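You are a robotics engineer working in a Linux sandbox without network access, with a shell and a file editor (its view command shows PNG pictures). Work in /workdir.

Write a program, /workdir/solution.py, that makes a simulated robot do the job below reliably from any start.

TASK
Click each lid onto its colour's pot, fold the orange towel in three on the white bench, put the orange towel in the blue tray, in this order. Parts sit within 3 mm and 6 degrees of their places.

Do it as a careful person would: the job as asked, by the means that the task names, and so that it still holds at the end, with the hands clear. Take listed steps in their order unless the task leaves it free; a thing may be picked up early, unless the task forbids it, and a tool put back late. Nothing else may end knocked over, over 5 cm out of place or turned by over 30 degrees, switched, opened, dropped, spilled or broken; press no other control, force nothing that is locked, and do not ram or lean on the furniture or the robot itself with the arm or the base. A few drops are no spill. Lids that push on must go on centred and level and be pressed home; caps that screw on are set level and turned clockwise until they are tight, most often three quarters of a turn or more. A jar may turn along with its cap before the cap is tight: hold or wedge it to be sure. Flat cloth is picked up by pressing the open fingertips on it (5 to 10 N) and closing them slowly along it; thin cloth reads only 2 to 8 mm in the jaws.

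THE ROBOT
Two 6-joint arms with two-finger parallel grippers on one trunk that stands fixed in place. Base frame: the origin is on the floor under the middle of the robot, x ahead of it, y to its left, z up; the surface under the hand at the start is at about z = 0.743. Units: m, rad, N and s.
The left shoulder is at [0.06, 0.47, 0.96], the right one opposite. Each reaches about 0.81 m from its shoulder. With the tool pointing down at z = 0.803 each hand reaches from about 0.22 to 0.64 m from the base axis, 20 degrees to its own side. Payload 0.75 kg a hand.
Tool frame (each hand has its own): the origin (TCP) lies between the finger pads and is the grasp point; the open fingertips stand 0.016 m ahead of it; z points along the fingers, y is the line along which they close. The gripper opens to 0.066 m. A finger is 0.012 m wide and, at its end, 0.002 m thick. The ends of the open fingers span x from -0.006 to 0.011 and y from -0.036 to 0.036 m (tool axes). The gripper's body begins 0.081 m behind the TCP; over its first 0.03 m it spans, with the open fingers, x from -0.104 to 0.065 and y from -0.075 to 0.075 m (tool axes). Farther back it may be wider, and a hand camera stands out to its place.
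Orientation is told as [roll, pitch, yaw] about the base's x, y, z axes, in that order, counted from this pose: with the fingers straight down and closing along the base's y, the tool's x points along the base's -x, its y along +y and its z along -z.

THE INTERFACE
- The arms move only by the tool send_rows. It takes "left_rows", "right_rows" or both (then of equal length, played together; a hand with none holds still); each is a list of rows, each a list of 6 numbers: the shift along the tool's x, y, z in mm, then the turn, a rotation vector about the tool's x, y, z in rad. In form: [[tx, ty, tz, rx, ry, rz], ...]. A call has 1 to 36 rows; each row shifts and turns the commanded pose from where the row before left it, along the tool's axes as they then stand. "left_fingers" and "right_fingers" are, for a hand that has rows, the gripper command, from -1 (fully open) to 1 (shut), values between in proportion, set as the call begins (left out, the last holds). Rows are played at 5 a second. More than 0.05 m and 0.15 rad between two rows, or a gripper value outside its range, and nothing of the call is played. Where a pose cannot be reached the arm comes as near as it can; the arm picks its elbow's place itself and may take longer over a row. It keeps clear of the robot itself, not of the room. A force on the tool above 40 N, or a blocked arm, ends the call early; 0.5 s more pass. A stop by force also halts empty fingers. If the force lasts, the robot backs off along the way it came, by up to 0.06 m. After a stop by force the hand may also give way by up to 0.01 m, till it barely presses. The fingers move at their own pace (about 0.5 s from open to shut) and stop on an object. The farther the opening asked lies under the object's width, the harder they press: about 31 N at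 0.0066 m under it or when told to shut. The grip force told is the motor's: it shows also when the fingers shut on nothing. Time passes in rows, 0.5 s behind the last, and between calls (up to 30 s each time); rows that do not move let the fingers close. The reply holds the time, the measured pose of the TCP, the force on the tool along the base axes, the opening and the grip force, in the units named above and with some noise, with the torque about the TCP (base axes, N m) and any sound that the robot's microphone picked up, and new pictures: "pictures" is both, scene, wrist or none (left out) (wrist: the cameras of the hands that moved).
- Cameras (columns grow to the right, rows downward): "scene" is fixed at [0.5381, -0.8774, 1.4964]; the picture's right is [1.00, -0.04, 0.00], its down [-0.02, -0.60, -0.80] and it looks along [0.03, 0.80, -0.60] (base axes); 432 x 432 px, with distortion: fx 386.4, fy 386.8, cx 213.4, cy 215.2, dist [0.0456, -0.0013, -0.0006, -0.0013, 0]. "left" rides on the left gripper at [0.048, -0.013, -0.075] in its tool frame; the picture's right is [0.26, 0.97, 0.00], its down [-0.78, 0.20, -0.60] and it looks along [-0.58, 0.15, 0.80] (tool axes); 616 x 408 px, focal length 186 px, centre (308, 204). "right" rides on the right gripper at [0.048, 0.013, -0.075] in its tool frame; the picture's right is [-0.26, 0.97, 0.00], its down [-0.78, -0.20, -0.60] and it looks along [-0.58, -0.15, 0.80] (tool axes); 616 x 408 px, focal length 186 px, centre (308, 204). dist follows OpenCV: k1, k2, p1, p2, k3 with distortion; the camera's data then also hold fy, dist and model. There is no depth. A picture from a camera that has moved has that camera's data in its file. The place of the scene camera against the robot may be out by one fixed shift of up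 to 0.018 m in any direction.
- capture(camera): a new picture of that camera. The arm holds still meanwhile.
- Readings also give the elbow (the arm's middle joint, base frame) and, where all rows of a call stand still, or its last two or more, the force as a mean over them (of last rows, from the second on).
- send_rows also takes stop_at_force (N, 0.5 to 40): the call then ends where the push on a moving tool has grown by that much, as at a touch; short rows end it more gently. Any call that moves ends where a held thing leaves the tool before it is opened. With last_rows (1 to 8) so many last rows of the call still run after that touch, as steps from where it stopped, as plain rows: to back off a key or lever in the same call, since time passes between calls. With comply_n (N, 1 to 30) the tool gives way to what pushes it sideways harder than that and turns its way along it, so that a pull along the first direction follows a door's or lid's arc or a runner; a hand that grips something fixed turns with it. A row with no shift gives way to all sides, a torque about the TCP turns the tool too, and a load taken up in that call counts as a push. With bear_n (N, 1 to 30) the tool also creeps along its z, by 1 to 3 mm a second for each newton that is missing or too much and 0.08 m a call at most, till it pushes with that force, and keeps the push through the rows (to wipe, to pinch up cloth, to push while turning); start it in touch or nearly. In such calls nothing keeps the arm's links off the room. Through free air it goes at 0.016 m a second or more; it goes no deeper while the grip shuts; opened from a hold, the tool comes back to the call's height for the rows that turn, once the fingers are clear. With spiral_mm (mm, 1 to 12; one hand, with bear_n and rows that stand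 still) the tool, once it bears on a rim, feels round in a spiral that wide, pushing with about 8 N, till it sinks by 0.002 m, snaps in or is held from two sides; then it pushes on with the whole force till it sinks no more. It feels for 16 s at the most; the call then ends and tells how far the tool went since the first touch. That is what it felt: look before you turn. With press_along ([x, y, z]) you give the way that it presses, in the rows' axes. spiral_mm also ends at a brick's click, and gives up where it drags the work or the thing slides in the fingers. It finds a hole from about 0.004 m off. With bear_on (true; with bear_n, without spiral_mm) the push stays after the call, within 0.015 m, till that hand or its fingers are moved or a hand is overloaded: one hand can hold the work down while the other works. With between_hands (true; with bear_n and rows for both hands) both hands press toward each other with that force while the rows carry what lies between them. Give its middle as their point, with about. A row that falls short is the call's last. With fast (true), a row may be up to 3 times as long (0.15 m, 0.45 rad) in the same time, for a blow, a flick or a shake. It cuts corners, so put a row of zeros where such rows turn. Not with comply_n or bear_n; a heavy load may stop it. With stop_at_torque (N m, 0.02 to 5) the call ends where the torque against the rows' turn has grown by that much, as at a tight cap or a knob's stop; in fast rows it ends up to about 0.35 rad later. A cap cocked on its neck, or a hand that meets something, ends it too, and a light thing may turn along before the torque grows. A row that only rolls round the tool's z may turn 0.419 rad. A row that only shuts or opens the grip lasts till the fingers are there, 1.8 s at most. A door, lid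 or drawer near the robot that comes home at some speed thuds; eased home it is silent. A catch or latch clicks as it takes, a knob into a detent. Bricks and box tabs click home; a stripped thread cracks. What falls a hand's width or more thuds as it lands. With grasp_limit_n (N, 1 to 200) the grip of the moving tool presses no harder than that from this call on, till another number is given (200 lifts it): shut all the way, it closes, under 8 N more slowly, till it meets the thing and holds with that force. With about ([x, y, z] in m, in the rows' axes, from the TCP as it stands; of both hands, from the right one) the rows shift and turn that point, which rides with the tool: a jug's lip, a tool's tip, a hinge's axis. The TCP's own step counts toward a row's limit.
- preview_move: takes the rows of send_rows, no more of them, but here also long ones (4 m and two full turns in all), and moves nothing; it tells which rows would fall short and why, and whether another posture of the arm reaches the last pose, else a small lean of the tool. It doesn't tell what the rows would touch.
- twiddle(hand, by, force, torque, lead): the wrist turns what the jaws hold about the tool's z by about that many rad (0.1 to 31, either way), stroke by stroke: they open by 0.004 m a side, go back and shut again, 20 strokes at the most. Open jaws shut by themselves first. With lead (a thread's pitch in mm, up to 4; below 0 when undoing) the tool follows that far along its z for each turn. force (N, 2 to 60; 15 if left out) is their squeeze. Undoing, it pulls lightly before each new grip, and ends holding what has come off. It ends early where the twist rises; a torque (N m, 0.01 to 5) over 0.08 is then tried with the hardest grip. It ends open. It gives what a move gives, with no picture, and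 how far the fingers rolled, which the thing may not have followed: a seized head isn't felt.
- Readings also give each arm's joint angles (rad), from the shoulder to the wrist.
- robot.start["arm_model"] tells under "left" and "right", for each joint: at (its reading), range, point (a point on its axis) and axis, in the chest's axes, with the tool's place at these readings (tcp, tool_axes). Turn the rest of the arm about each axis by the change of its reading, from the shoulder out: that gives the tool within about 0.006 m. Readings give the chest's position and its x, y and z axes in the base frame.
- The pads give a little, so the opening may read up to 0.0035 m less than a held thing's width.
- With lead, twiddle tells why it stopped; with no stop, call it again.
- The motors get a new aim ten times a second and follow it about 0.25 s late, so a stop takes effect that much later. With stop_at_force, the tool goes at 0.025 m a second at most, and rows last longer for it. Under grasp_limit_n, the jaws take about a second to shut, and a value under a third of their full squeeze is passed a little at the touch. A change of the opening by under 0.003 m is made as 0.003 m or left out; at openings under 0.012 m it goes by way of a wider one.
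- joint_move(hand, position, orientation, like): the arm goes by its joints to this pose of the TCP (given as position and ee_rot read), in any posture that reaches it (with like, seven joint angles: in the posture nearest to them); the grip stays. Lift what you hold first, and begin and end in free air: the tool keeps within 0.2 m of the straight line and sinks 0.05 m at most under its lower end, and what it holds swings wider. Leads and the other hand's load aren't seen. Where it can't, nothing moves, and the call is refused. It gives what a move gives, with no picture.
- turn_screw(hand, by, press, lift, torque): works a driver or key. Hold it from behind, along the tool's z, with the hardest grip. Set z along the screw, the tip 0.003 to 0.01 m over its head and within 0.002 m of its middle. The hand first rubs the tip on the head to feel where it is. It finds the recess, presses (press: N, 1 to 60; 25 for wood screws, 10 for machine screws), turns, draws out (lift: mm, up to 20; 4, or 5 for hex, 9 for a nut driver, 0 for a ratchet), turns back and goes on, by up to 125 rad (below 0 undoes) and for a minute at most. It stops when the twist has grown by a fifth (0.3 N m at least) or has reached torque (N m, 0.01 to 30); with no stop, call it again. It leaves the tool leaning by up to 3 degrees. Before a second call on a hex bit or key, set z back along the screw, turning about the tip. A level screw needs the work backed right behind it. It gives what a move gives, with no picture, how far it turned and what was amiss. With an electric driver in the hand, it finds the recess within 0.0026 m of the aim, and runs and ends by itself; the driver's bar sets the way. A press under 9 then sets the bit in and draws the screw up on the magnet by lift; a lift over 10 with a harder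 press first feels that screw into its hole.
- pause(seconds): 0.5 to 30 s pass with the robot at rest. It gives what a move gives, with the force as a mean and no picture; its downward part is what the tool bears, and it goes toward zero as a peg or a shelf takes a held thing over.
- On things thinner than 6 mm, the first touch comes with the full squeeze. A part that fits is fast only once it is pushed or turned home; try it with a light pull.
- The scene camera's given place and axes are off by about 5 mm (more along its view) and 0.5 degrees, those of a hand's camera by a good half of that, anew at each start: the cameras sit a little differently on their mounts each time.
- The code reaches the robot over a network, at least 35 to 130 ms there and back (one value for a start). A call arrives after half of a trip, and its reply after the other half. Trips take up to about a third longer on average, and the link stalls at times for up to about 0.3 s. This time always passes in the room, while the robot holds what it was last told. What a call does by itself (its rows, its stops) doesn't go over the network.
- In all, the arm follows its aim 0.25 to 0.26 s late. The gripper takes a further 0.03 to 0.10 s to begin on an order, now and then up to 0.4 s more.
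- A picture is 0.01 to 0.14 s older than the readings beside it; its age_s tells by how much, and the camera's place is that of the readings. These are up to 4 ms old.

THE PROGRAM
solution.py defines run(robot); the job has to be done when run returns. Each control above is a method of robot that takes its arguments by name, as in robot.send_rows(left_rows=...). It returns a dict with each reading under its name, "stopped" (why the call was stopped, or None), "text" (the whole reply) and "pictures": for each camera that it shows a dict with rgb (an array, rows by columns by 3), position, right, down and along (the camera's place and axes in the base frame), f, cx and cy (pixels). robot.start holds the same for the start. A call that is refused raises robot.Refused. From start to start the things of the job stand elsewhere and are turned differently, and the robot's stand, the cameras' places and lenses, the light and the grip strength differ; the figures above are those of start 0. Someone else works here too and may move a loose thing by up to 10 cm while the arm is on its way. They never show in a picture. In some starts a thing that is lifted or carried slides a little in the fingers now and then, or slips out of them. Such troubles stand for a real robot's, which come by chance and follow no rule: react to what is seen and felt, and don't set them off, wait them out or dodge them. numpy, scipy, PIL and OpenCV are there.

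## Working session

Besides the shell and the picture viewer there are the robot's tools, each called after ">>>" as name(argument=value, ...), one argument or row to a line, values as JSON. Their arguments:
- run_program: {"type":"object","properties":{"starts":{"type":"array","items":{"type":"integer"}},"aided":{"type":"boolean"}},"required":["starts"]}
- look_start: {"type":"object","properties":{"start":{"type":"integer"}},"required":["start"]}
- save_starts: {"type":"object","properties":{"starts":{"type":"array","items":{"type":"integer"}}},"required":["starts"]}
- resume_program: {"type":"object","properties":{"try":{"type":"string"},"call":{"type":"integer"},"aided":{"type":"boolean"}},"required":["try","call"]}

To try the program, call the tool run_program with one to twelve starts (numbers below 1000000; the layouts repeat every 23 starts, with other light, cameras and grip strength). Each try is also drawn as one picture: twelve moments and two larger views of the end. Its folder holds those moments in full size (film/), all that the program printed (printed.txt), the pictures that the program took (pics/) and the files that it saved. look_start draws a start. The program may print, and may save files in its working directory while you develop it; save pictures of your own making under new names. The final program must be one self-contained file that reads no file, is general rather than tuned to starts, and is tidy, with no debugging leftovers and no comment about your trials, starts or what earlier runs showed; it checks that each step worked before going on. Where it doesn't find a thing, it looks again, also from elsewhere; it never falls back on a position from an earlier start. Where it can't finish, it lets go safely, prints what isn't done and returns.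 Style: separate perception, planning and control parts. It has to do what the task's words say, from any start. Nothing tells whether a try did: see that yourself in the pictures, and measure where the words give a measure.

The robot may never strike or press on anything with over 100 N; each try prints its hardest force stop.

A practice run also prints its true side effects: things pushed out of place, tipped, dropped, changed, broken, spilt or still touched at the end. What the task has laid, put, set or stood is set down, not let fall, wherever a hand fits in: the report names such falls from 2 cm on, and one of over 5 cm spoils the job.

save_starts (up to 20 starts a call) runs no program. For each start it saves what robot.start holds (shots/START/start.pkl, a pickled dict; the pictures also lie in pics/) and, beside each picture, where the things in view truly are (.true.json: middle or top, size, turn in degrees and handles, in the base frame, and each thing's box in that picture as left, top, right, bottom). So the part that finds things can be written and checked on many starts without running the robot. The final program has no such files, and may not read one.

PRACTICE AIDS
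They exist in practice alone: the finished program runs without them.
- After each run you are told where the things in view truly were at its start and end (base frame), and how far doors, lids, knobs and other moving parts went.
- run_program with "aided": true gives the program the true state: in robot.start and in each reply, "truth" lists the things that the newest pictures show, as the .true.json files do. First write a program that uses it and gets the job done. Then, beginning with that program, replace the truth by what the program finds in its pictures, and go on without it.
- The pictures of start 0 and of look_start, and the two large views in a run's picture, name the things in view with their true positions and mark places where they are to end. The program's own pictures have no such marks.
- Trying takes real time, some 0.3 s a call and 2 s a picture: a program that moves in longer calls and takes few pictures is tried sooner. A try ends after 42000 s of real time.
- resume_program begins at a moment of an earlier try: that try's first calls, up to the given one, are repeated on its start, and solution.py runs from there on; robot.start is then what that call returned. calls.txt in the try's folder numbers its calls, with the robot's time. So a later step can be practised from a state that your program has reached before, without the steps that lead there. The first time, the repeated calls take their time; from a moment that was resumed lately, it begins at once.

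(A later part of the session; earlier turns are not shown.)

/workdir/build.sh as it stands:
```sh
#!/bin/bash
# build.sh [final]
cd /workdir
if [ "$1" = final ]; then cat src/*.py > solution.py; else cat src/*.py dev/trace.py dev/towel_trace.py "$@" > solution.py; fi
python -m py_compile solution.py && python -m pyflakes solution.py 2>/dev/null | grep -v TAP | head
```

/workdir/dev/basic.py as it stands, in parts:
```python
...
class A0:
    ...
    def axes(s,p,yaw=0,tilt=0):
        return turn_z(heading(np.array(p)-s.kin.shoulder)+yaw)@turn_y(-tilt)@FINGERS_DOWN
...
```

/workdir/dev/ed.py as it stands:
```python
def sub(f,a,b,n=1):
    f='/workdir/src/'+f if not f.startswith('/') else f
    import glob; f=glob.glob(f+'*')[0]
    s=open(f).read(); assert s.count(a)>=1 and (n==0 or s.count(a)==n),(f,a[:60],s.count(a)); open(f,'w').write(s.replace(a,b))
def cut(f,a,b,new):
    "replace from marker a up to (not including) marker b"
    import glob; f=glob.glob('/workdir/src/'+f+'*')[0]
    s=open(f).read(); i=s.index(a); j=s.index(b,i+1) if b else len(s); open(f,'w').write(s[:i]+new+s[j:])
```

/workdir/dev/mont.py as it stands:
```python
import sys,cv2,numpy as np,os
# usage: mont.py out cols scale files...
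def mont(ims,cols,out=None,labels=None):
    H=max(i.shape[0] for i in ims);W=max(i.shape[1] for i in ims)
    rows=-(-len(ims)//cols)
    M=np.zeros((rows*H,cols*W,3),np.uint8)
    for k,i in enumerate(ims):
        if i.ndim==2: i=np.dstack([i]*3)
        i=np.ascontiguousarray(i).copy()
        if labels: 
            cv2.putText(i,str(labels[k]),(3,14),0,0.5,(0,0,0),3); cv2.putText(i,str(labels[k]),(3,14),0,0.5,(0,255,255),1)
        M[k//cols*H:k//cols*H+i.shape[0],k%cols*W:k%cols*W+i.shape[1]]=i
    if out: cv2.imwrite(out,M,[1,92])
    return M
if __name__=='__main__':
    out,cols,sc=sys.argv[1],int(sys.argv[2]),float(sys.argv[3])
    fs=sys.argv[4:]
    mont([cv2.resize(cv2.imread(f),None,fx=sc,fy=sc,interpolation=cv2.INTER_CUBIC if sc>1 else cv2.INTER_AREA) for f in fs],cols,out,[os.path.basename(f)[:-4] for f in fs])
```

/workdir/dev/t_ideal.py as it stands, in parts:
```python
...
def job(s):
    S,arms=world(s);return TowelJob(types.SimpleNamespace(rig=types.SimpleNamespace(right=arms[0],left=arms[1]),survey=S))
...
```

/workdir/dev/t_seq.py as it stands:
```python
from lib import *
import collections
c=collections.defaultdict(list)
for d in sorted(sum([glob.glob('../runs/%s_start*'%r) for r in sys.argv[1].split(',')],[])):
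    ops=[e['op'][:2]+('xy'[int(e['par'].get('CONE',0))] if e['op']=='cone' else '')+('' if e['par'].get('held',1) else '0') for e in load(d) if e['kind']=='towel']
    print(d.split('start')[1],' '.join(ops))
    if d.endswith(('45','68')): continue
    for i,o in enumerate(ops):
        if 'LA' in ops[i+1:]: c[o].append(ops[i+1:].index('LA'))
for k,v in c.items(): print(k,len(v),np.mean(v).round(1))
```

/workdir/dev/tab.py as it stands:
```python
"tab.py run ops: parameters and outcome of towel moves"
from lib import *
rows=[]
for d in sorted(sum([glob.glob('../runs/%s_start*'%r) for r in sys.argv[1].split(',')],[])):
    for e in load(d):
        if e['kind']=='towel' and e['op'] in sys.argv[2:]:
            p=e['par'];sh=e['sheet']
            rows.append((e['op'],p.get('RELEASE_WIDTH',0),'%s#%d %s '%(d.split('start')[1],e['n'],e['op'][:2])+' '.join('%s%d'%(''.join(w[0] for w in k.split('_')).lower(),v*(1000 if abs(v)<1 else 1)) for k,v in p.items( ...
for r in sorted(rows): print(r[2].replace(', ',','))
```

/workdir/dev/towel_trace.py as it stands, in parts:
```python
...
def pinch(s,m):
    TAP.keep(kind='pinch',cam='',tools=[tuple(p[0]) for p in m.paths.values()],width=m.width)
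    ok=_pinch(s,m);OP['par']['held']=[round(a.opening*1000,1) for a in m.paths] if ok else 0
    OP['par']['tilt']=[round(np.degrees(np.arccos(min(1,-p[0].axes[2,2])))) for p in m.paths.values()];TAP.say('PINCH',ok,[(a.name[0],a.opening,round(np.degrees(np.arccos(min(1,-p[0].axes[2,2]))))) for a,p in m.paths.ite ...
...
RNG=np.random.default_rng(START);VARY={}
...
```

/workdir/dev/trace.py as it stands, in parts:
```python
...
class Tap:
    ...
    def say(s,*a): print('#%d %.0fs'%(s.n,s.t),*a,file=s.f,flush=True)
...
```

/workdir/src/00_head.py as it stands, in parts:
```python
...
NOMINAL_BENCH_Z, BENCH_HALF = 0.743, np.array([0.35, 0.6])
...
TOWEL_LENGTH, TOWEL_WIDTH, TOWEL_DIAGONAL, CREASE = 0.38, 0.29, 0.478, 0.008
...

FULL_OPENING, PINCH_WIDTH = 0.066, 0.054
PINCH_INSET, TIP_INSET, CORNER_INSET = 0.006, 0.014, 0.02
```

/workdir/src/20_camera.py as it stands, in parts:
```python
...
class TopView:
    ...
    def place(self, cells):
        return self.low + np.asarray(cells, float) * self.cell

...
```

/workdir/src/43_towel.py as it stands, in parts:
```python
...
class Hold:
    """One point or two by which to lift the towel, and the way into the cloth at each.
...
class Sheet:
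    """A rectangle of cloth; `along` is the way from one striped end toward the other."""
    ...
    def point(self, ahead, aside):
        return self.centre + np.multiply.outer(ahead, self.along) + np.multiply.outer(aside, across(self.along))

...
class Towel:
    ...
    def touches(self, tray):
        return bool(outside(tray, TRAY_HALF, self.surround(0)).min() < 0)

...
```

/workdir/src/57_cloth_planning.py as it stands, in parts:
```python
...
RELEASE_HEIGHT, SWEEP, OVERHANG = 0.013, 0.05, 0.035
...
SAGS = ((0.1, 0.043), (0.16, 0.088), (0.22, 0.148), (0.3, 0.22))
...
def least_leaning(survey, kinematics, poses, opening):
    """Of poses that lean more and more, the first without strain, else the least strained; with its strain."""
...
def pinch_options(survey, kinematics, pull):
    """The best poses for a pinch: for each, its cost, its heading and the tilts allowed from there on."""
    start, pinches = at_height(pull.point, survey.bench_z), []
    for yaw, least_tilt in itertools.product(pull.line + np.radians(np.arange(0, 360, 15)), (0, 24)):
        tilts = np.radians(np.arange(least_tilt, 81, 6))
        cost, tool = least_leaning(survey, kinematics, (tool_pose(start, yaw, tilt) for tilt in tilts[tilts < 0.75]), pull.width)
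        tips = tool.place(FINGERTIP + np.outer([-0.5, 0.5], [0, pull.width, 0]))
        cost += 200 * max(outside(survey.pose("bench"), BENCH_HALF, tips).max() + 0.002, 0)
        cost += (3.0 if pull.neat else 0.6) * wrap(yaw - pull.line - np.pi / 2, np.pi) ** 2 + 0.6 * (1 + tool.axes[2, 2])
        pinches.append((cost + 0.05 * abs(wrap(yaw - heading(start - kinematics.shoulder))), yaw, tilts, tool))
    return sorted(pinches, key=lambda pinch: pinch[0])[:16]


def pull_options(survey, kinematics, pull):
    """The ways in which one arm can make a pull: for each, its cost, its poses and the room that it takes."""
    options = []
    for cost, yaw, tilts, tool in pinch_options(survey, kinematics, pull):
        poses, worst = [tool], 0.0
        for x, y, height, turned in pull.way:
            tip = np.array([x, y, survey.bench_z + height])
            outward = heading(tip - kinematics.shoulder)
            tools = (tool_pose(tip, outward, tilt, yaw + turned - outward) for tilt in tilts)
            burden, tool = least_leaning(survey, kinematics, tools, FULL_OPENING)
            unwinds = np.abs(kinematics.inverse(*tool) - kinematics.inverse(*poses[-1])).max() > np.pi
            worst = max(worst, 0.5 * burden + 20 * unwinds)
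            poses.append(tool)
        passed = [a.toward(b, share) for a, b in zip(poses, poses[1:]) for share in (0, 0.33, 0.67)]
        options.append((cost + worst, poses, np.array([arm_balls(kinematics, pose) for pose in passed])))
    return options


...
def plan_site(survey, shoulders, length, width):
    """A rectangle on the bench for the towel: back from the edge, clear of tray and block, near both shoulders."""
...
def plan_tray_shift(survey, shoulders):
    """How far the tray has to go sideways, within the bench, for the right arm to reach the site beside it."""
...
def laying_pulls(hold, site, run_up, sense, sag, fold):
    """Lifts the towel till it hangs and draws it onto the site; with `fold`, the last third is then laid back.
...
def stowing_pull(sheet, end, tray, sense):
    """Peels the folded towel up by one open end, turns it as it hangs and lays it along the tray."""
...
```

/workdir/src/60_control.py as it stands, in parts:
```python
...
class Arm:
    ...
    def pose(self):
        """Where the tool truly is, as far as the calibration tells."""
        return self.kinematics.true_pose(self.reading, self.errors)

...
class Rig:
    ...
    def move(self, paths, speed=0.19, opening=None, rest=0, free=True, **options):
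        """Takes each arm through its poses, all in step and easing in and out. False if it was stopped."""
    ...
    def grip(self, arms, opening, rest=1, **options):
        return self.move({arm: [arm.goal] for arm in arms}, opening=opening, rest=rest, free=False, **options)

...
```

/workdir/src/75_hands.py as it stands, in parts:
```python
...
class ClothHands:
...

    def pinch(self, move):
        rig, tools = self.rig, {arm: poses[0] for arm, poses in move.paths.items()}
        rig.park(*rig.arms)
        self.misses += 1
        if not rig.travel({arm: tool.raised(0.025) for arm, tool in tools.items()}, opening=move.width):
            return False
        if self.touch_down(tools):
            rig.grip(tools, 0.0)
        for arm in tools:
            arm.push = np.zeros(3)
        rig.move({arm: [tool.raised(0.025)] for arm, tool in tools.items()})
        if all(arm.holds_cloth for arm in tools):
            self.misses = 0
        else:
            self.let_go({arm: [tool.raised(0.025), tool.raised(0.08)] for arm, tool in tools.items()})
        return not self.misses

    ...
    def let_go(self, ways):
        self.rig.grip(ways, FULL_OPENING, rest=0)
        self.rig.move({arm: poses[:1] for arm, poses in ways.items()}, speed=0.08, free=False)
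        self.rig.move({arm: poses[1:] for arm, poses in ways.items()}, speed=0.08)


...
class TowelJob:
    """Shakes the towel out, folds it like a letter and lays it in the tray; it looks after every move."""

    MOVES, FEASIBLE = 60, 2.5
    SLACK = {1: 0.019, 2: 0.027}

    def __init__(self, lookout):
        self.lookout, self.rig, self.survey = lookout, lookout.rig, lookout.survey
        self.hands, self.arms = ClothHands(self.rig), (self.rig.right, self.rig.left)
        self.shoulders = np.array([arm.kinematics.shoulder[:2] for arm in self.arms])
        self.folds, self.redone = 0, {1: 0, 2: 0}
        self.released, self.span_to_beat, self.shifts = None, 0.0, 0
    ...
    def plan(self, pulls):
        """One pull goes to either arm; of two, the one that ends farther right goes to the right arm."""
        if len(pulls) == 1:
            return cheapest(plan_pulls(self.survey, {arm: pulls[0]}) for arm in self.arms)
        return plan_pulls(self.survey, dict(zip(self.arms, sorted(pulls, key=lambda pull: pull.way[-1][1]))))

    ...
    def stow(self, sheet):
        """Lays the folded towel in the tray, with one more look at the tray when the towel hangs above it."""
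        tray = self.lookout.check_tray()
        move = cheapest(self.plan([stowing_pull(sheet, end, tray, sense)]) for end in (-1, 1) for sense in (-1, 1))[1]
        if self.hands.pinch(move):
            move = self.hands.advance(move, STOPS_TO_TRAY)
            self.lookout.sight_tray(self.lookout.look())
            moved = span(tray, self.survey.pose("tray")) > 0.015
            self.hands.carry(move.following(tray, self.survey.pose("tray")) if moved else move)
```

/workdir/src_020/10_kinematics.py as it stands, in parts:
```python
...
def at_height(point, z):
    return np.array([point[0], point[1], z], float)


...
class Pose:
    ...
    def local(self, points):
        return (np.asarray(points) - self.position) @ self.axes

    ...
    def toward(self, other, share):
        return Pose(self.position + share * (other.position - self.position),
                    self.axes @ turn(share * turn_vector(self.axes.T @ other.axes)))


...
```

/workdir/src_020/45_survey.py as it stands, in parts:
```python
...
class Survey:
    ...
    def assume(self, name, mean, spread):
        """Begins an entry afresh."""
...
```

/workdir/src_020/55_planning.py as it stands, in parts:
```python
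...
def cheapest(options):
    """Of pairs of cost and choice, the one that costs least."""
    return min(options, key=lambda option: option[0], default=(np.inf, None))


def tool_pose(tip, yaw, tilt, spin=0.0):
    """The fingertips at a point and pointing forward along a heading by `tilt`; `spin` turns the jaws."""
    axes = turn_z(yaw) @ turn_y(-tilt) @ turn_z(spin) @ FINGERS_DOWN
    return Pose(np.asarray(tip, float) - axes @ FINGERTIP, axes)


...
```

View /workdir/view/a.jpg

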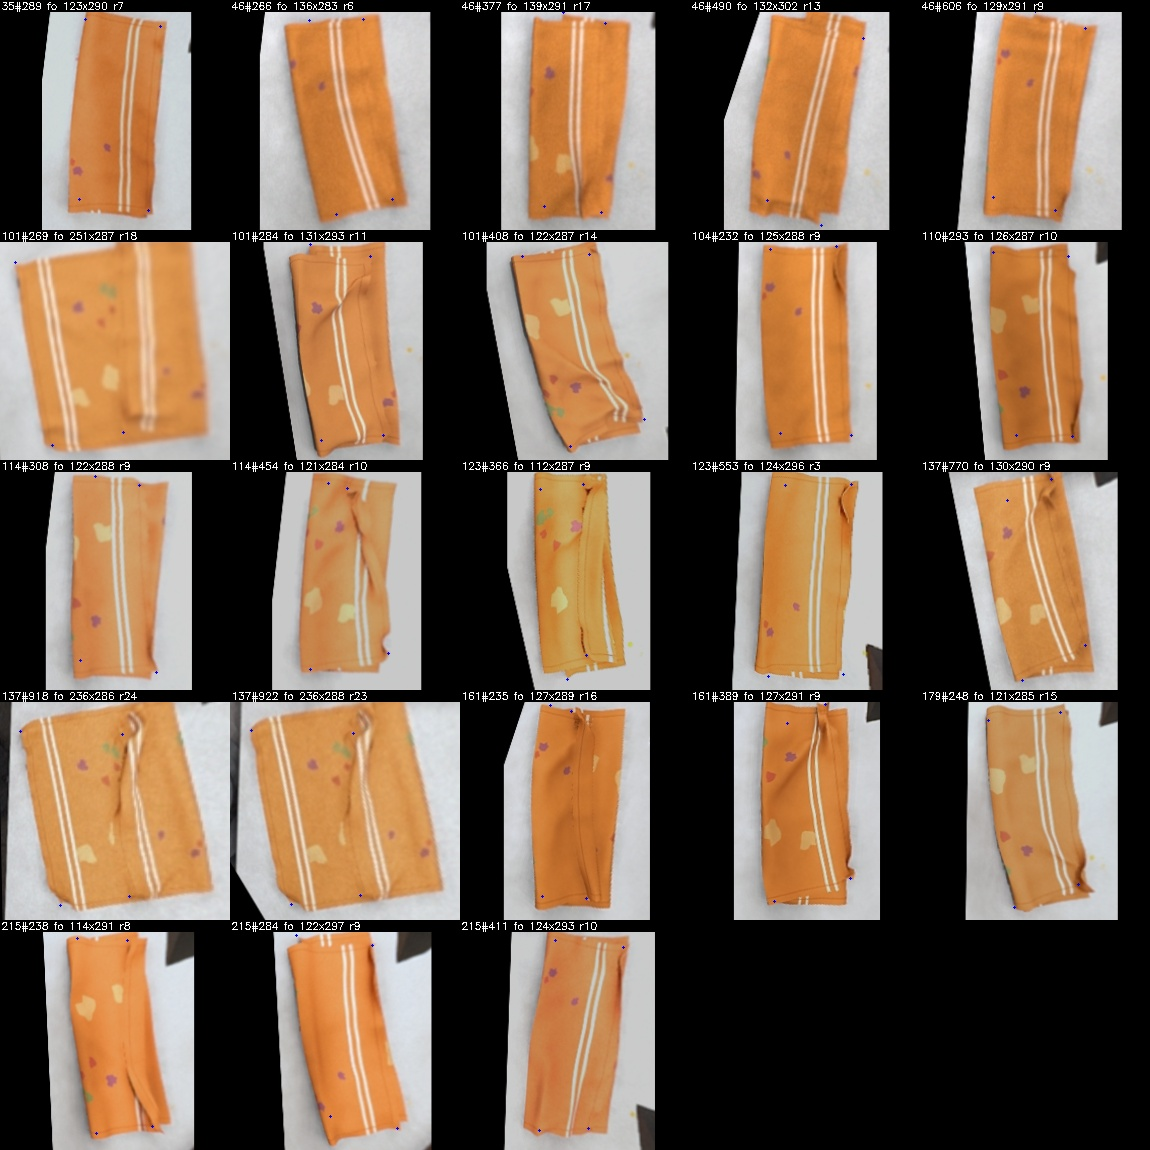

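```bash
cd /workdir/dev; python tab.py 027 stow; python tw.py 027 240 5 stow
```

```text
101#428 st  h[6.7] t[0] o[4.9] z[20] > 133x286 r13 top32
104#254 st  h[4.7] t[6] o[3.4] z[18] > 122x287 r9 top41
110#313 st  h[6.7] t[0] o[3.8] z[21] > 136x285 r18 top29
114#328 st  h[4.8] t[36] o[4.3] z[23] > 104x260 r30 top43
114#474 st  h[8.6] t[30] o[3.5] z[21] > 140x288 r18 top45
123#572 st  h[5.6] t[0] o[4.8] z[19] > 125x275 r6 top31
137#790 st  h[4.1] t[30] o[3.7] z[20] > 132x296 r28 top34
161#409 st  h[10.4] t[18] o[3.2] z[21] > 136x285 r19 top34
179#268 st  h[5.3] t[6] o[5.0] z[16] > 124x278 r11 top31
215#305 st  h[3.2] t[0] o[3.2] z[19] > 154x285 r32 top35
215#429 st  h[4.6] t[0] o[4.3] z[19] > 125x275 r23 top34
35#309 st  h[7.8] t[30] o[7.1] z[22] > 129x286 r14 top34
46#510 st  h[1.9] t[18] o[1.9] z[19] > 126x300 r42 top68
46#626 st  h[10.6] t[30] o[3.5] z[19] > 123x282 r25 top45
```

View /workdir/view/a.jpg

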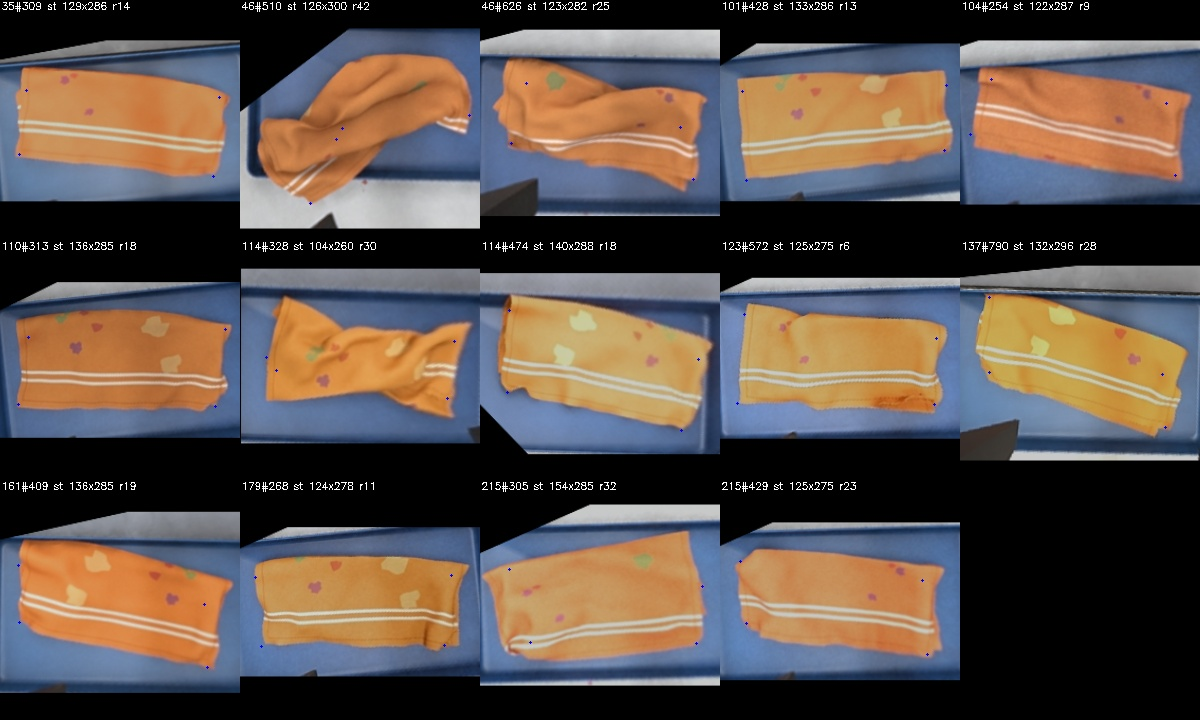

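```bash
cd /workdir/dev; python t_seq.py 027; python tw.py 027 150 9 LAY
```

```text
101 st sh0 he he LA fo0 fo cox cox cox sh he LA fo st
104 st sh he LA LA fo st
110 st sh he cox he di he LA fo st
114 st sh he sh LA0 he LA LA fo st sh cox cox he cox he LA fo st
121 
123 st he LA cox he he LA cox cox he LA fo cox LA he0 cox cox he he sh LA LA LA fo st
137 st sh he sh sh cox he he LA0 LA LA0 cox0 cox he sh he0 he sh he cox cox0 cox he LA he LA he LA cox he LA he LA he LA fo st he sh he LA LA LA0 LA fo0 fo sh he0 sh0 cox he cox cox he cox sh he he LA LA
161 st he LA LA fo cox cox he cox di he LA LA fo st
179 st sh he sh LA fo st
215 st he LA fo cox LA fo st sh cox cox sh he LA fo st
35 st cox cox di he he LA fo st
46 st he sh he di he LA fo cox cox LA he LA0 LA fo cox he cox he sh LA fo st cox cox cox he LA fo st
st 15 3.9
sh0 2 5.5
he 50 1.5
LA 30 3.4
fo0 2 9.5
fo 11 4.9
cox 37 2.9
sh 21 3.4
di 4 1.2
LA0 5 2.6
he0 3 7.3
cox0 2 6.5
```

View /workdir/view/a.jpg

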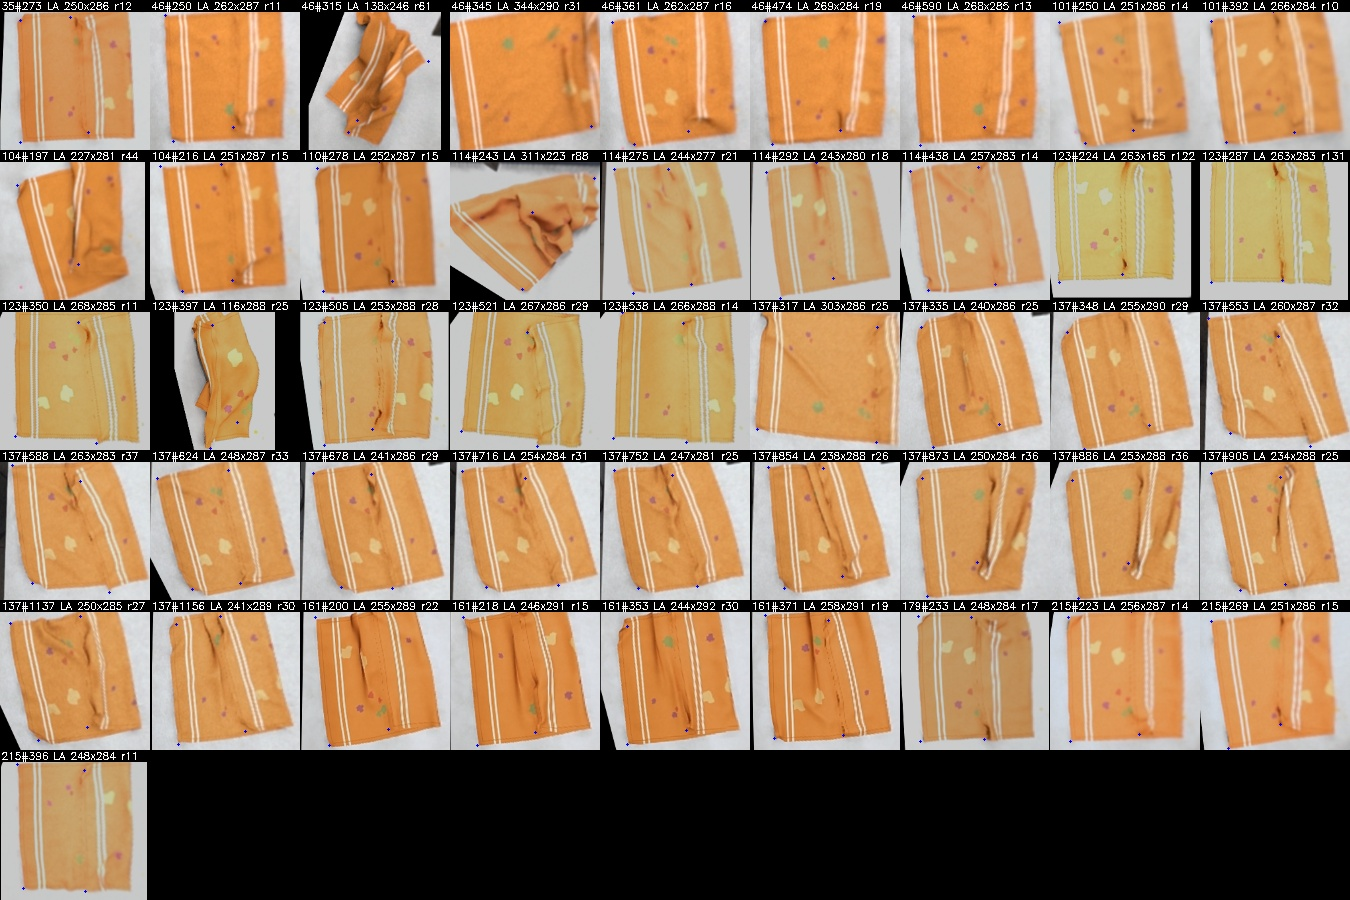

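```bash
cd /workdir/dev && python - <<'E'
from ed import *
sub('57_','''            tools = (tool_pose(tip, outward, tilt, yaw + turned - outward) for tilt in tilts)
            burden, tool = least_leaning(survey, kinematics, tools, FULL_OPENING)
''','''            unchanged = [tool_pose(tip, yaw + turned, lean)] * (pull.neat and KEEP_LEAN > 0)
            tools = (tool_pose(tip, outward, tilt, yaw + turned - outward) for tilt in tilts)
            burden, tool = least_leaning(survey, kinematics, itertools.chain(unchanged, tools), FULL_OPENING)
''')
sub('57_','''        poses, worst = [tool], 0.0
''','''        poses, worst, lean = [tool], 0.0, np.arccos(min(-tool.axes[2, 2], 1))
''')
sub('57_','SAGS = ','KEEP_LEAN, RELEASE_MODE = 1, 1\nSAGS = ')
sub('75_','''        self.rig.grip(ways, FULL_OPENING, rest=0)
        self.rig.move({arm: poses[:1] for arm, poses in ways.items()}, speed=0.08, free=False)
''','''        if RELEASE_MODE == 0: self.rig.grip(ways, FULL_OPENING, rest=0)
        self.rig.move({arm: poses[:1] for arm, poses in ways.items()}, speed=0.05 if RELEASE_MODE == 2 else 0.08, opening=FULL_OPENING, free=False)
''')
sub('75_','''    def pinch(self, move):
''','''    def pinch(self, move, thickness=0.0):
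        """True if each hand has taken hold of cloth of at least this thickness."""
''')
sub('75_','if all(arm.holds_cloth for arm in tools):','if all(arm.holds_cloth and arm.opening > thickness for arm in tools):')
sub('75_','if self.hands.pinch(move):\n            move =','if self.hands.pinch(move, 0.0 if self.hands.misses > 1 else SEVERAL_LAYERS):\n            move =')
sub('00_','FULL_OPENING, PINCH_WIDTH = 0.066, 0.054','FULL_OPENING, PINCH_WIDTH, SEVERAL_LAYERS = 0.066, 0.054, 0.0028')
E
cat t_ideal.py t_plan.py; cat ../src/10_kinematics.py
```

```text
from t_plan import *
import types
def job(s):
    S,arms=world(s);return TowelJob(types.SimpleNamespace(rig=types.SimpleNamespace(right=arms[0],left=arms[1]),survey=S))
if __name__=='__main__':
  for s in map(int,sys.argv[1:]):
    J=job(s);S=J.survey;r0=distance(plan_site(S,J.shoulders,TOWEL_LENGTH*2/3,TOWEL_WIDTH).corners(1)[0],J.shoulders[0]);a=plan_tray_shift(S,J.shoulders);t=S.pose('tray');S.assume('tray',[*t.place([0,a,0])[:2],S['tray'][2]],[1]*3)
    site=plan_site(S,J.shoulders,TOWEL_LENGTH*2/3,TOWEL_WIDTH);b=S.pose('bench');ru=BENCH_HALF[0]+b.local(at_height(site.centre,0))[0]-site.length/2+OVERHANG
    h=Hold(site.point(-site.length/2+PINCH_INSET,np.array([.125,-.125])),np.array([site.along]*2),.25,.344,True)
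    print(s,'bench',S['bench'].round(2),'r0 %.2f aside %.2f'%(r0,a),'site',site.centre,'reach %.2f %.2f'%tuple(distance(site.corners(1)[k],J.shoulders[k]) for k in(0,1)),end=' ')
    for sag,f in((SAGS[0],1),(SAGS[1],1),(SAGS[0],0),(SAGS[1],0),(SAGS[2],0)):
        c,m=cheapest(J.plan(laying_pulls(h,site,ru,k,sag,f)) for k in(1,-1));print('%.1f'%c,end=' ')
    f=Sheet(site.point(.063,0),site.along,.127,.29);print('stow %.1f'%cheapest(J.plan([stowing_pull(f,e,S.pose('tray'),k)]) for e in(-1,1) for k in(-1,1))[0],flush=True)
from lib import *
import time
class A:
    def __init__(s,n,d): s.name=n;s.kinematics=Kinematics(1 if n=='left' else -1,d['arm_model'][n],d['chest position'])
def world(s):
    d,T=shot(s if s in SHOTS else s%23);S=Survey();tr=T["blue tray"];z=true_tray(T).position[2];S.assume('height',[z],[.001]);yaw=np.radians(tr['yaw']+90)
    S.assume('tray',list(true_tray(T).position[:2])+[yaw],[1]*3);b=T['paint pot block'];S.assume('block',b['centre'][:2]+[np.radians(b['yaw'])],[1]*3)
    c=T['white bench']['top'][:2] if 'white bench' in T else list(S.pose('tray').place([.12,.37,0])[:2]);S.assume('bench',c+[yaw],[1]*3)
    return S,[A('right',d),A('left',d)]
tl=lambda m:' '.join(a.name[0]+str([round(np.degrees(np.arccos(min(1,-p.axes[2,2])))) for p in P]).replace(' ','') for a,P in m.paths.items())
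if __name__=='__main__':
  ims=[]
  for name,e in pickle.load(open('towels.pkl','rb'))[:16]:
    S,arms=world(int(name));t0=time.time();t=see_towel(pic(e),S.pose('bench'));h=t.hem();site=plan_site(S,[a.kinematics.shoulder for a in arms])
    P=lambda pulls:plan_pulls(S,dict(zip(arms,pulls)))
    c,m=cheapest(P(laying_pulls(h,site,k)) for k in(1,-1));c0,m0=P(laying_pulls(site.hem(),site,-1))
    sh=site.centre+.5*(t.centre-h.holds.mean(0))-t.centre;h2=copy.copy(h);h2.holds=h.holds+sh;c2,m2=cheapest(P(laying_pulls(h2,site,k)) for k in(1,-1))
    f=Sheet(site.point(.04,0),site.along,.127,.29);cs,ms=cheapest(plan_pulls(S,{a:stowing_pull(f,en,S.pose('tray'),se)}) for a in arms for en in(-1,1) for se in(-1,1))
    print(int(name)%23,site.centre,'span %.2f heap %.1f shifted %.1f ideal %.1f stow %.1f'%(h.span,c,c2,c0,cs),*([tl(m0),tl(ms)] if name in('10','22','12') else []),'%.1fs'%(time.time()-t0))
# ======================================================================================
# Geometry and arm kinematics
# ======================================================================================

UP = np.array([0.0, 0.0, 1.0])
FINGERS_DOWN = np.diag([-1.0, 1.0, -1.0])


def unit(v):
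    v = np.asarray(v, float)
    return v / np.maximum(np.linalg.norm(v, axis=-1, keepdims=True), 1e-12)


def turn(vector):
    return cv2.Rodrigues(np.asarray(vector, float).reshape(3))[0]


def turn_vector(matrix):
    return Rotation.from_matrix(matrix).as_rotvec()


def turn_y(angle):
    c, s = np.cos(angle), np.sin(angle)
    return np.array([[c, 0, s], [0, 1, 0], [-s, 0, c]])


def turn_z(angle):
    c, s = np.cos(angle), np.sin(angle)
    return np.array([[c, -s, 0], [s, c, 0], [0, 0, 1]])


def turn_between(a, b):
    """The smallest rotation that takes direction a to direction b."""
    a, b = unit(a), unit(b)
    axis = np.cross(a, b)
    return turn(unit(axis) * np.arctan2(np.linalg.norm(axis), a @ b))


def wrap(angle, period=2 * np.pi):
    return (angle + period / 2) % period - period / 2


def heading(v):
    return float(np.arctan2(v[1], v[0]))


def direction(angle):
    return np.array([np.cos(angle), np.sin(angle)])


def across(v):
    return np.stack([-v[..., 1], v[..., 0]], -1)


def at_height(point, z):
    return np.array([point[0], point[1], z], float)


def distance(a, b):
    return float(np.linalg.norm(np.asarray(a) - np.asarray(b)))


@dataclass
class Pose:
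    position: np.ndarray
    axes: np.ndarray

    def __iter__(self):
        return iter((self.position, self.axes))

    def place(self, points):
        return self.position + np.asarray(points) @ self.axes.T

    def local(self, points):
        return (np.asarray(points) - self.position) @ self.axes

    def carry(self, inner):
        return Pose(self.place(inner.position), self.axes @ inner.axes)

    def relative(self, other):
        return Pose(self.local(other.position), self.axes.T @ other.axes)

    def shifted(self, shift):
        return Pose(self.position + shift, self.axes)

    def raised(self, height):
        return self.shifted(UP * height)

    def toward(self, other, share):
        return Pose(self.position + share * (other.position - self.position),
                    self.axes @ turn(share * turn_vector(self.axes.T @ other.axes)))


ORIGIN = Pose(np.zeros(3), np.eye(3))


def span(a, b):
    """The length of the move between two poses; a turn counts as the shift that takes as long."""
    return max(distance(a.position, b.position), 0.333 * np.linalg.norm(turn_vector(a.axes.T @ b.axes)), 1e-6)


class Kinematics:
    """A six-joint arm with a spherical wrist; the left arm mirrors the right one."""

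    UPPER_ARM, ELBOW_OFFSET, FOREARM, HAND = 0.3, 0.05955, 0.3, 0.1998
    KINK = np.arctan2(ELBOW_OFFSET, UPPER_ARM)

    def __init__(self, side, model, chest):
        self.side = side
        self.shoulder = np.round(np.array(chest) + model["point"][1], 3)
        self.limits = np.delete(np.array(model["range"]), 2, axis=0)

    def frames(self, q):
        """Joint axes, points on them, and the tool's position and axes."""
        s = -self.side
        upper = turn_z(s * q[0]) @ turn_y(q[1])
        elbow = self.shoulder + upper @ [self.ELBOW_OFFSET, 0, self.UPPER_ARM]
        fore = upper @ turn_y(q[2]) @ turn_z(s * q[3])
        wrist = elbow + fore[:, 2] * self.FOREARM
        tool = fore @ turn_y(q[4]) @ turn_z(s * q[5])
        axes = np.array([s * UP, upper[:, 1], upper[:, 1], s * fore[:, 2], fore[:, 1], s * tool[:, 2]])
        points = np.array([self.shoulder, self.shoulder, elbow, wrist, wrist, wrist])
        return axes, points, wrist + tool[:, 2] * self.HAND, tool

    def forward(self, q):
        return self.frames(q)[2:]

    def jacobian(self, q):
        axes, points, tcp, _ = self.frames(q)
        return np.vstack([np.cross(axes, tcp - points).T, axes.T])

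    def stretch(self, position, axes):
        return distance(position - axes[:, 2] * self.HAND, self.shoulder)

    def inverse(self, position, axes):
        """Joint angles with the elbow up and the wrist bent down."""
        s = -self.side
        w = position - axes[:, 2] * self.HAND - self.shoulder
        a, b = np.hypot(self.UPPER_ARM, self.ELBOW_OFFSET), self.FOREARM
        bend = np.arccos(np.clip((w @ w - a * a - b * b) / (2 * a * b), -1, 1))
        lift = np.arctan2(np.hypot(w[0], w[1]), w[2]) - np.arctan2(b * np.sin(bend), a + b * np.cos(bend))
        hand = (turn_z(heading(w)) @ turn_y(lift + bend)).T @ axes
        return np.array([s * heading(w), lift - self.KINK, bend + self.KINK, s * heading(hand[:, 2]),
                         np.arccos(np.clip(hand[2, 2], -1, 1)), s * np.arctan2(hand[2, 1], -hand[2, 0])])

    def true_pose(self, reading, errors):
        """Where the tool is when it is read at a pose; `errors` are an angle for each joint and one shift."""
        return Pose(*self.forward(self.inverse(*reading.shifted(errors[6:])) + errors[:6]))

    def reading_at(self, q, errors):
        return Pose(*self.forward(q - errors[:6])).shifted(-errors[6:])

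    def within_reach(self, q):
        """The nearest joint angles that keep off the joints' ends and leave the elbow bent."""
        low = np.maximum(self.limits[:, 0] + 0.02, [-np.inf, -np.inf, self.KINK + 0.12, -np.inf, -np.inf, -np.inf])
        return np.clip(q, low, self.limits[:, 1] - 0.02)

    def effort(self, tool):
        """Zero at an easy pose; it grows toward a joint's end, a straight elbow or a straight wrist."""
        q = self.inverse(*tool)
        beyond = self.stretch(*tool) - np.hypot(self.UPPER_ARM, self.ELBOW_OFFSET) - self.FOREARM
        bend = q[2] - self.KINK - 10 * max(beyond, 0)
        margin = min(np.min(q - self.limits[:, 0]), np.min(self.limits[:, 1] - q), bend - 0.2, q[4] - 0.15)
        return 20 * max(0.1 - margin, 0) + 2 * max(0.6 - bend, 0) + max(0.45 - q[4], 0)
```

```bash
cd /workdir/dev && cat > t_lean.py <<'E'
from t_ideal import *
import lib
def side(m): return ' '.join(a.name[0]+str([(round(np.degrees(np.arccos(min(1,-p.axes[2,2])))),round(np.degrees(np.arcsin(p.axes[2,0])))) for p in P]).replace(' ','').replace('),(',' ') for a,P in m.paths.items())
for s in map(int,sys.argv[1:]):
    J=job(s);S=J.survey;a=plan_tray_shift(S,J.shoulders);t=S.pose('tray');S.assume('tray',[*t.place([0,a,0])[:2],S['tray'][2]],[1]*3)
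    site=plan_site(S,J.shoulders,TOWEL_LENGTH*2/3,TOWEL_WIDTH);b=S.pose('bench');ru=BENCH_HALF[0]+b.local(at_height(site.centre,0))[0]-site.length/2+OVERHANG
    h=Hold(site.point(-site.length/2+PINCH_INSET,np.array([.125,-.125])),np.array([site.along]*2),.25,.344,True)
    print(s,site.centre,S['tray'],S['bench'])
    for lib.KEEP_LEAN in (0,1):
        for sag in SAGS[:2]:
            c,m=cheapest(J.plan(laying_pulls(h,site,ru,k,sag,1)) for k in(1,-1))
            if c<2.5: break
        print(' lay',sag[0],'%.1f'%c,side(m))
        f=Sheet(site.point(.063,0),site.along,.127,.29);c,m=cheapest(J.plan([stowing_pull(f,e,S.pose('tray'),k)]) for e in(-1,1) for k in(-1,1));print(' stow %.1f'%c,side(m))
E
python t_lean.py 137 46 35 101
```

```text
137 [0.4   0.186] [ 0.444 -0.124  0.035] [0.547 0.371 0.035]
 lay 0.1 0.2 r[(0,0 6,-5 24,-22 30,-29 18,-17 54,-34 42,-30 30,-23 24,-19 18,-15 18,-15)] l[(6,-6 0,0 0,0 0,0 0,0 0,0 0,0 0,0 0,0 0,0 0,0)]
 stow 0.9 l[(0,0 0,0 0,0 6,-5 24,-2 78,49 72,46 30,27 24,22 18,17 24,22)]
 lay 0.1 0.2 r[(0,0 6,-5 24,-22 30,-29 18,-17 54,-34 42,-30 30,-23 24,-19 18,-15 18,-15)] l[(6,-6 6,-6 6,-6 6,-6 6,-6 6,-6 6,-6 6,-6 6,-6 6,-6 6,-6)]
 stow 0.9 l[(0,0 0,0 0,0 6,-5 24,-2 78,49 72,46 30,27 24,22 18,17 24,22)]
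46 [0.421 0.114] [ 0.46  -0.215  0.017] [0.574 0.157 0.017]
 lay 0.1 0.1 r[(24,-24 24,-21 24,-21 24,-23 24,-23 42,-25 30,-20 24,-17 24,-18 24,-19 24,-19)] l[(0,0 0,0 0,0 0,0 0,0 6,-2 0,0 0,0 0,0 0,0 0,0)]
 stow 0.1 r[(24,-24 24,-16 48,-27 66,-32 0,0 0,0 0,0 0,0 0,0 12,-5 12,-5)]
 lay 0.1 0.1 r[(24,-24 24,-24 24,-24 24,-24 24,-24 42,-25 30,-20 24,-24 24,-24 24,-24 24,-24)] l[(0,0 0,0 0,0 0,0 0,0 6,-2 0,0 0,0 0,0 0,0 0,0)]
 stow 0.1 r[(24,-24 24,-16 48,-27 66,-32 24,-24 24,-24 24,-24 24,-24 24,-24 12,-5 24,-24)]
35 [0.421 0.135] [ 0.428 -0.193 -0.087] [ 0.588  0.286 -0.087]
 lay 0.1 0.1 r[(24,-24 24,-22 24,-23 24,-24 24,-24 42,-29 30,-23 24,-19 24,-20 24,-21 24,-21)] l[(0,0 0,0 0,0 0,0 0,0 6,-2 0,0 0,0 0,0 0,0 0,0)]
 stow 0.2 r[(30,-30 24,-13 54,-24 72,-27 6,-6 0,0 0,0 0,0 0,0 12,-6 0,0)]
 lay 0.1 0.1 r[(0,0 0,0 18,-17 24,-24 12,-12 42,-29 30,-23 18,-14 12,-10 6,-5 6,-5)] l[(24,-24 24,-24 24,-24 24,-24 24,-24 24,-24 24,-24 24,-24 24,-24 24,-24 24,-24)]
 stow 0.2 r[(30,-30 24,-13 54,-24 72,-27 30,-30 0,0 0,0 0,0 0,0 12,-6 0,0)]
101 [0.423 0.01 ] [ 0.414 -0.382 -0.105] [ 0.573 -0.026 -0.105]
 lay 0.1 0.1 r[(0,0 0,0 0,0 0,0 0,0 18,-11 6,-4 0,0 0,0 0,0 0,0)] l[(0,0 0,0 0,0 0,0 0,0 24,11 12,6 0,0 0,0 0,0 0,0)]
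 stow 0.0 r[(0,0 0,0 30,-17 42,-22 0,0 0,0 0,0 0,0 0,0 12,-3 0,0)]
 lay 0.1 0.1 r[(0,0 0,0 0,0 0,0 0,0 18,-11 6,-4 0,0 0,0 0,0 0,0)] l[(0,0 0,0 0,0 0,0 0,0 24,11 12,6 0,0 0,0 0,0 0,0)]
 stow 0.0 r[(0,0 0,0 30,-17 42,-22 0,0 0,0 0,0 0,0 0,0 12,-3 0,0)]
```

```bash
cd /workdir/dev && python - <<'E'
from ed import *
sub('57_','''        passed = [a.toward(b''','''        twist = np.mean([(pose.axes[2, 0] - poses[0].axes[2, 0]) ** 2 for pose in poses[-7:-2]])
        cost += 5 * twist * pull.neat
        passed = [a.toward(b''')
sub('57_','''* (pull.neat and KEEP_LEAN > 0)''','* pull.neat')
sub('57_','KEEP_LEAN, RELEASE_MODE = 1, 1','RELEASE_MODE = 1')
sub('57_','np.radians(np.arange(0, 360, 15)), (0, 24))','np.radians(np.arange(0, 360, 15)), (0, 12, 24))')
sub('57_','key=lambda pinch: pinch[0])[:16]','key=lambda pinch: pinch[0])[:20]')
E
sed -i 's/for lib.KEEP_LEAN in (0,1)/for _ in (0,)/' t_lean.py; time python t_lean.py 137 114 161 46 35 101 22
```

```text
137 [0.4   0.186] [ 0.444 -0.124  0.035] [0.547 0.371 0.035]
 lay 0.1 0.3 r[(24,-24 24,-24 24,-24 30,-29 24,-24 54,-34 42,-30 30,-23 24,-19 24,-24 24,-24)] l[(6,-6 6,-6 6,-6 6,-6 6,-6 6,-6 6,-6 6,-6 6,-6 6,-6 6,-6)]
 stow 1.3 l[(24,-24 24,-24 24,-24 24,-24 48,-47 78,-34 72,-32 30,-22 24,-18 24,-24 24,-19)]
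114 [0.452 0.133] [ 0.495 -0.172  0.035] [0.599 0.323 0.035]
 lay 0.1 0.2 r[(24,-24 24,-24 24,-24 24,-24 24,-24 54,-30 42,-26 30,-20 24,-17 24,-24 24,-24)] l[(0,0 0,0 0,0 0,0 0,0 12,-4 0,0 0,0 0,0 0,0 0,0)]
 stow 1.5 r[(30,-30 30,-26 60,-45 78,-51 30,-30 12,-6 12,-6 12,-3 12,-3 24,-4 24,-4)]
161 [0.422 0.138] [ 0.46  -0.187  0.017] [0.572 0.306 0.017]
 lay 0.1 0.2 r[(24,-24 24,-24 24,-24 24,-24 24,-24 48,-29 30,-21 24,-17 24,-24 24,-24 24,-24)] l[(0,0 0,0 0,0 0,0 0,0 6,-2 0,0 0,0 0,0 0,0 0,0)]
 stow 0.9 r[(24,-24 24,-20 54,-39 72,-46 24,-24 12,-6 12,-7 12,-3 12,-3 12,-2 12,-2)]
46 [0.421 0.114] [ 0.46  -0.215  0.017] [0.574 0.157 0.017]
 lay 0.1 0.1 r[(24,-24 24,-24 24,-24 24,-24 24,-24 42,-25 30,-20 24,-24 24,-24 24,-24 24,-24)] l[(0,0 0,0 0,0 0,0 0,0 6,-2 0,0 0,0 0,0 0,0 0,0)]
 stow 0.1 r[(24,-24 24,-16 48,-27 66,-32 24,-24 24,-24 24,-24 24,-24 24,-24 12,-5 24,-24)]
35 [0.421 0.135] [ 0.428 -0.193 -0.087] [ 0.588  0.286 -0.087]
 lay 0.1 0.1 r[(24,-24 24,-24 24,-24 24,-24 24,-24 42,-29 30,-23 24,-24 24,-24 24,-24 24,-24)] l[(0,0 0,0 0,0 0,0 0,0 6,-2 0,0 0,0 0,0 0,0 0,0)]
 stow 0.7 r[(30,-30 24,-13 54,-24 72,-27 30,-30 12,-10 12,-10 12,-7 12,-7 12,-6 12,-6)]
101 [0.423 0.01 ] [ 0.414 -0.382 -0.105] [ 0.573 -0.026 -0.105]
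 lay 0.1 0.1 r[(12,-12 12,-12 12,-12 12,-12 12,-12 18,-11 12,-12 12,-12 12,-12 12,-12 12,-12)] l[(12,-12 12,-12 12,-12 12,-12 12,-12 24,-11 12,-6 12,-12 12,-12 12,-12 12,-12)]
 stow 0.0 r[(0,0 0,0 30,-17 42,-22 0,0 0,0 0,0 0,0 0,0 12,-3 0,0)]
22 [0.4   0.186] [ 0.444 -0.124  0.035] [0.547 0.371 0.035]
 lay 0.1 0.2 r[(24,-24 24,-24 24,-24 30,-29 24,-24 54,-34 42,-30 30,-23 24,-19 24,-24 24,-24)] l[(0,0 0,0 0,0 0,0 0,0 0,0 0,0 0,0 0,0 0,0 0,0)]
 stow 1.8 l[(24,-24 24,-24 24,-24 24,-24 48,-48 78,-49 78,-48 30,-27 30,-27 24,-24 24,-24)]
real	0m28.222s
user	0m28.166s
sys	0m0.065s
```

```bash
cd /workdir/dev && python - <<'E'
from ed import *
sub('57_','''        twist = np.mean([(pose.axes[2, 0] - poses[0].axes[2, 0]) ** 2 for pose in poses[-7:-2]])
        cost += 5 * twist * pull.neat
''','''        twist = np.mean([abs(pose.axes[2, 0] - poses[0].axes[2, 0]) for pose in poses[-7:-2]])
        cost += 2.5 * max(twist - 0.12, 0) * pull.neat
''')
sub('75_','MOVES, FEASIBLE = 60, 2.5','MOVES, FEASIBLE = 100, 2.5')
E
python t_lean.py 137 114 35 101 | cut -c1-250
cat > exp11.py <<'E'
VARY={k:{'RELEASE_MODE':[0,1,1,2,2]} for k in('spread','fold','stow')}
TowelJob.MOVES=42
_cf=TowelJob.check_folds
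def cf(s,t):
    f=s.folds;r=_cf(s,t);s.redone={1:0,2:0}
    if f: TAP.say('CHECK',f,bool(r))
    if r and f==2 and (t.touches(s.survey.pose('tray')) or RNG.random()<.4): s.folds=0;s.span_to_beat=0.;return None
    return r
TowelJob.check_folds=cf
E
cd ..; ./build.sh dev/exp11.py
```

```text
137 [0.4   0.186] [ 0.444 -0.124  0.035] [0.547 0.371 0.035]
 lay 0.1 0.3 r[(24,-24 24,-24 24,-24 30,-29 24,-24 54,-34 42,-30 30,-23 24,-19 24,-24 24,-24)] l[(6,-6 6,-6 6,-6 6,-6 6,-6 6,-6 6,-6 6,-6 6,-6 6,-6 6,-6)]
 stow 1.2 l[(24,-24 24,-24 24,-24 24,-24 48,-47 78,-34 72,-32 30,-22 24,-18 24,-24 24,-19)]
114 [0.452 0.133] [ 0.495 -0.172  0.035] [0.599 0.323 0.035]
 lay 0.1 0.2 r[(24,-24 24,-24 24,-24 24,-24 24,-24 54,-30 42,-26 30,-20 24,-17 24,-24 24,-24)] l[(0,0 0,0 0,0 0,0 0,0 12,-4 0,0 0,0 0,0 0,0 0,0)]
 stow 1.3 r[(30,-30 30,-26 60,-45 78,-51 30,-30 12,-6 12,-6 12,-3 12,-3 24,-4 24,-4)]
35 [0.421 0.135] [ 0.428 -0.193 -0.087] [ 0.588  0.286 -0.087]
 lay 0.1 0.1 r[(12,-12 12,-12 18,-17 24,-24 12,-12 42,-29 30,-23 18,-14 12,-10 12,-12 12,-12)] l[(0,0 0,0 0,0 0,0 0,0 6,-2 0,0 0,0 0,0 0,0 0,0)]
 stow 0.6 r[(30,-30 24,-13 54,-24 72,-27 30,-30 12,-10 12,-10 12,-7 12,-7 12,-6 12,-6)]
101 [0.423 0.01 ] [ 0.414 -0.382 -0.105] [ 0.573 -0.026 -0.105]
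 lay 0.1 0.1 r[(0,0 0,0 0,0 0,0 0,0 18,-11 6,-4 0,0 0,0 0,0 0,0)] l[(12,-12 12,-12 12,-12 12,-12 12,-12 24,-11 12,-6 12,-12 12,-12 12,-12 12,-12)]
 stow 0.0 r[(0,0 0,0 30,-17 42,-22 0,0 0,0 0,0 0,0 0,0 12,-3 0,0)]
```

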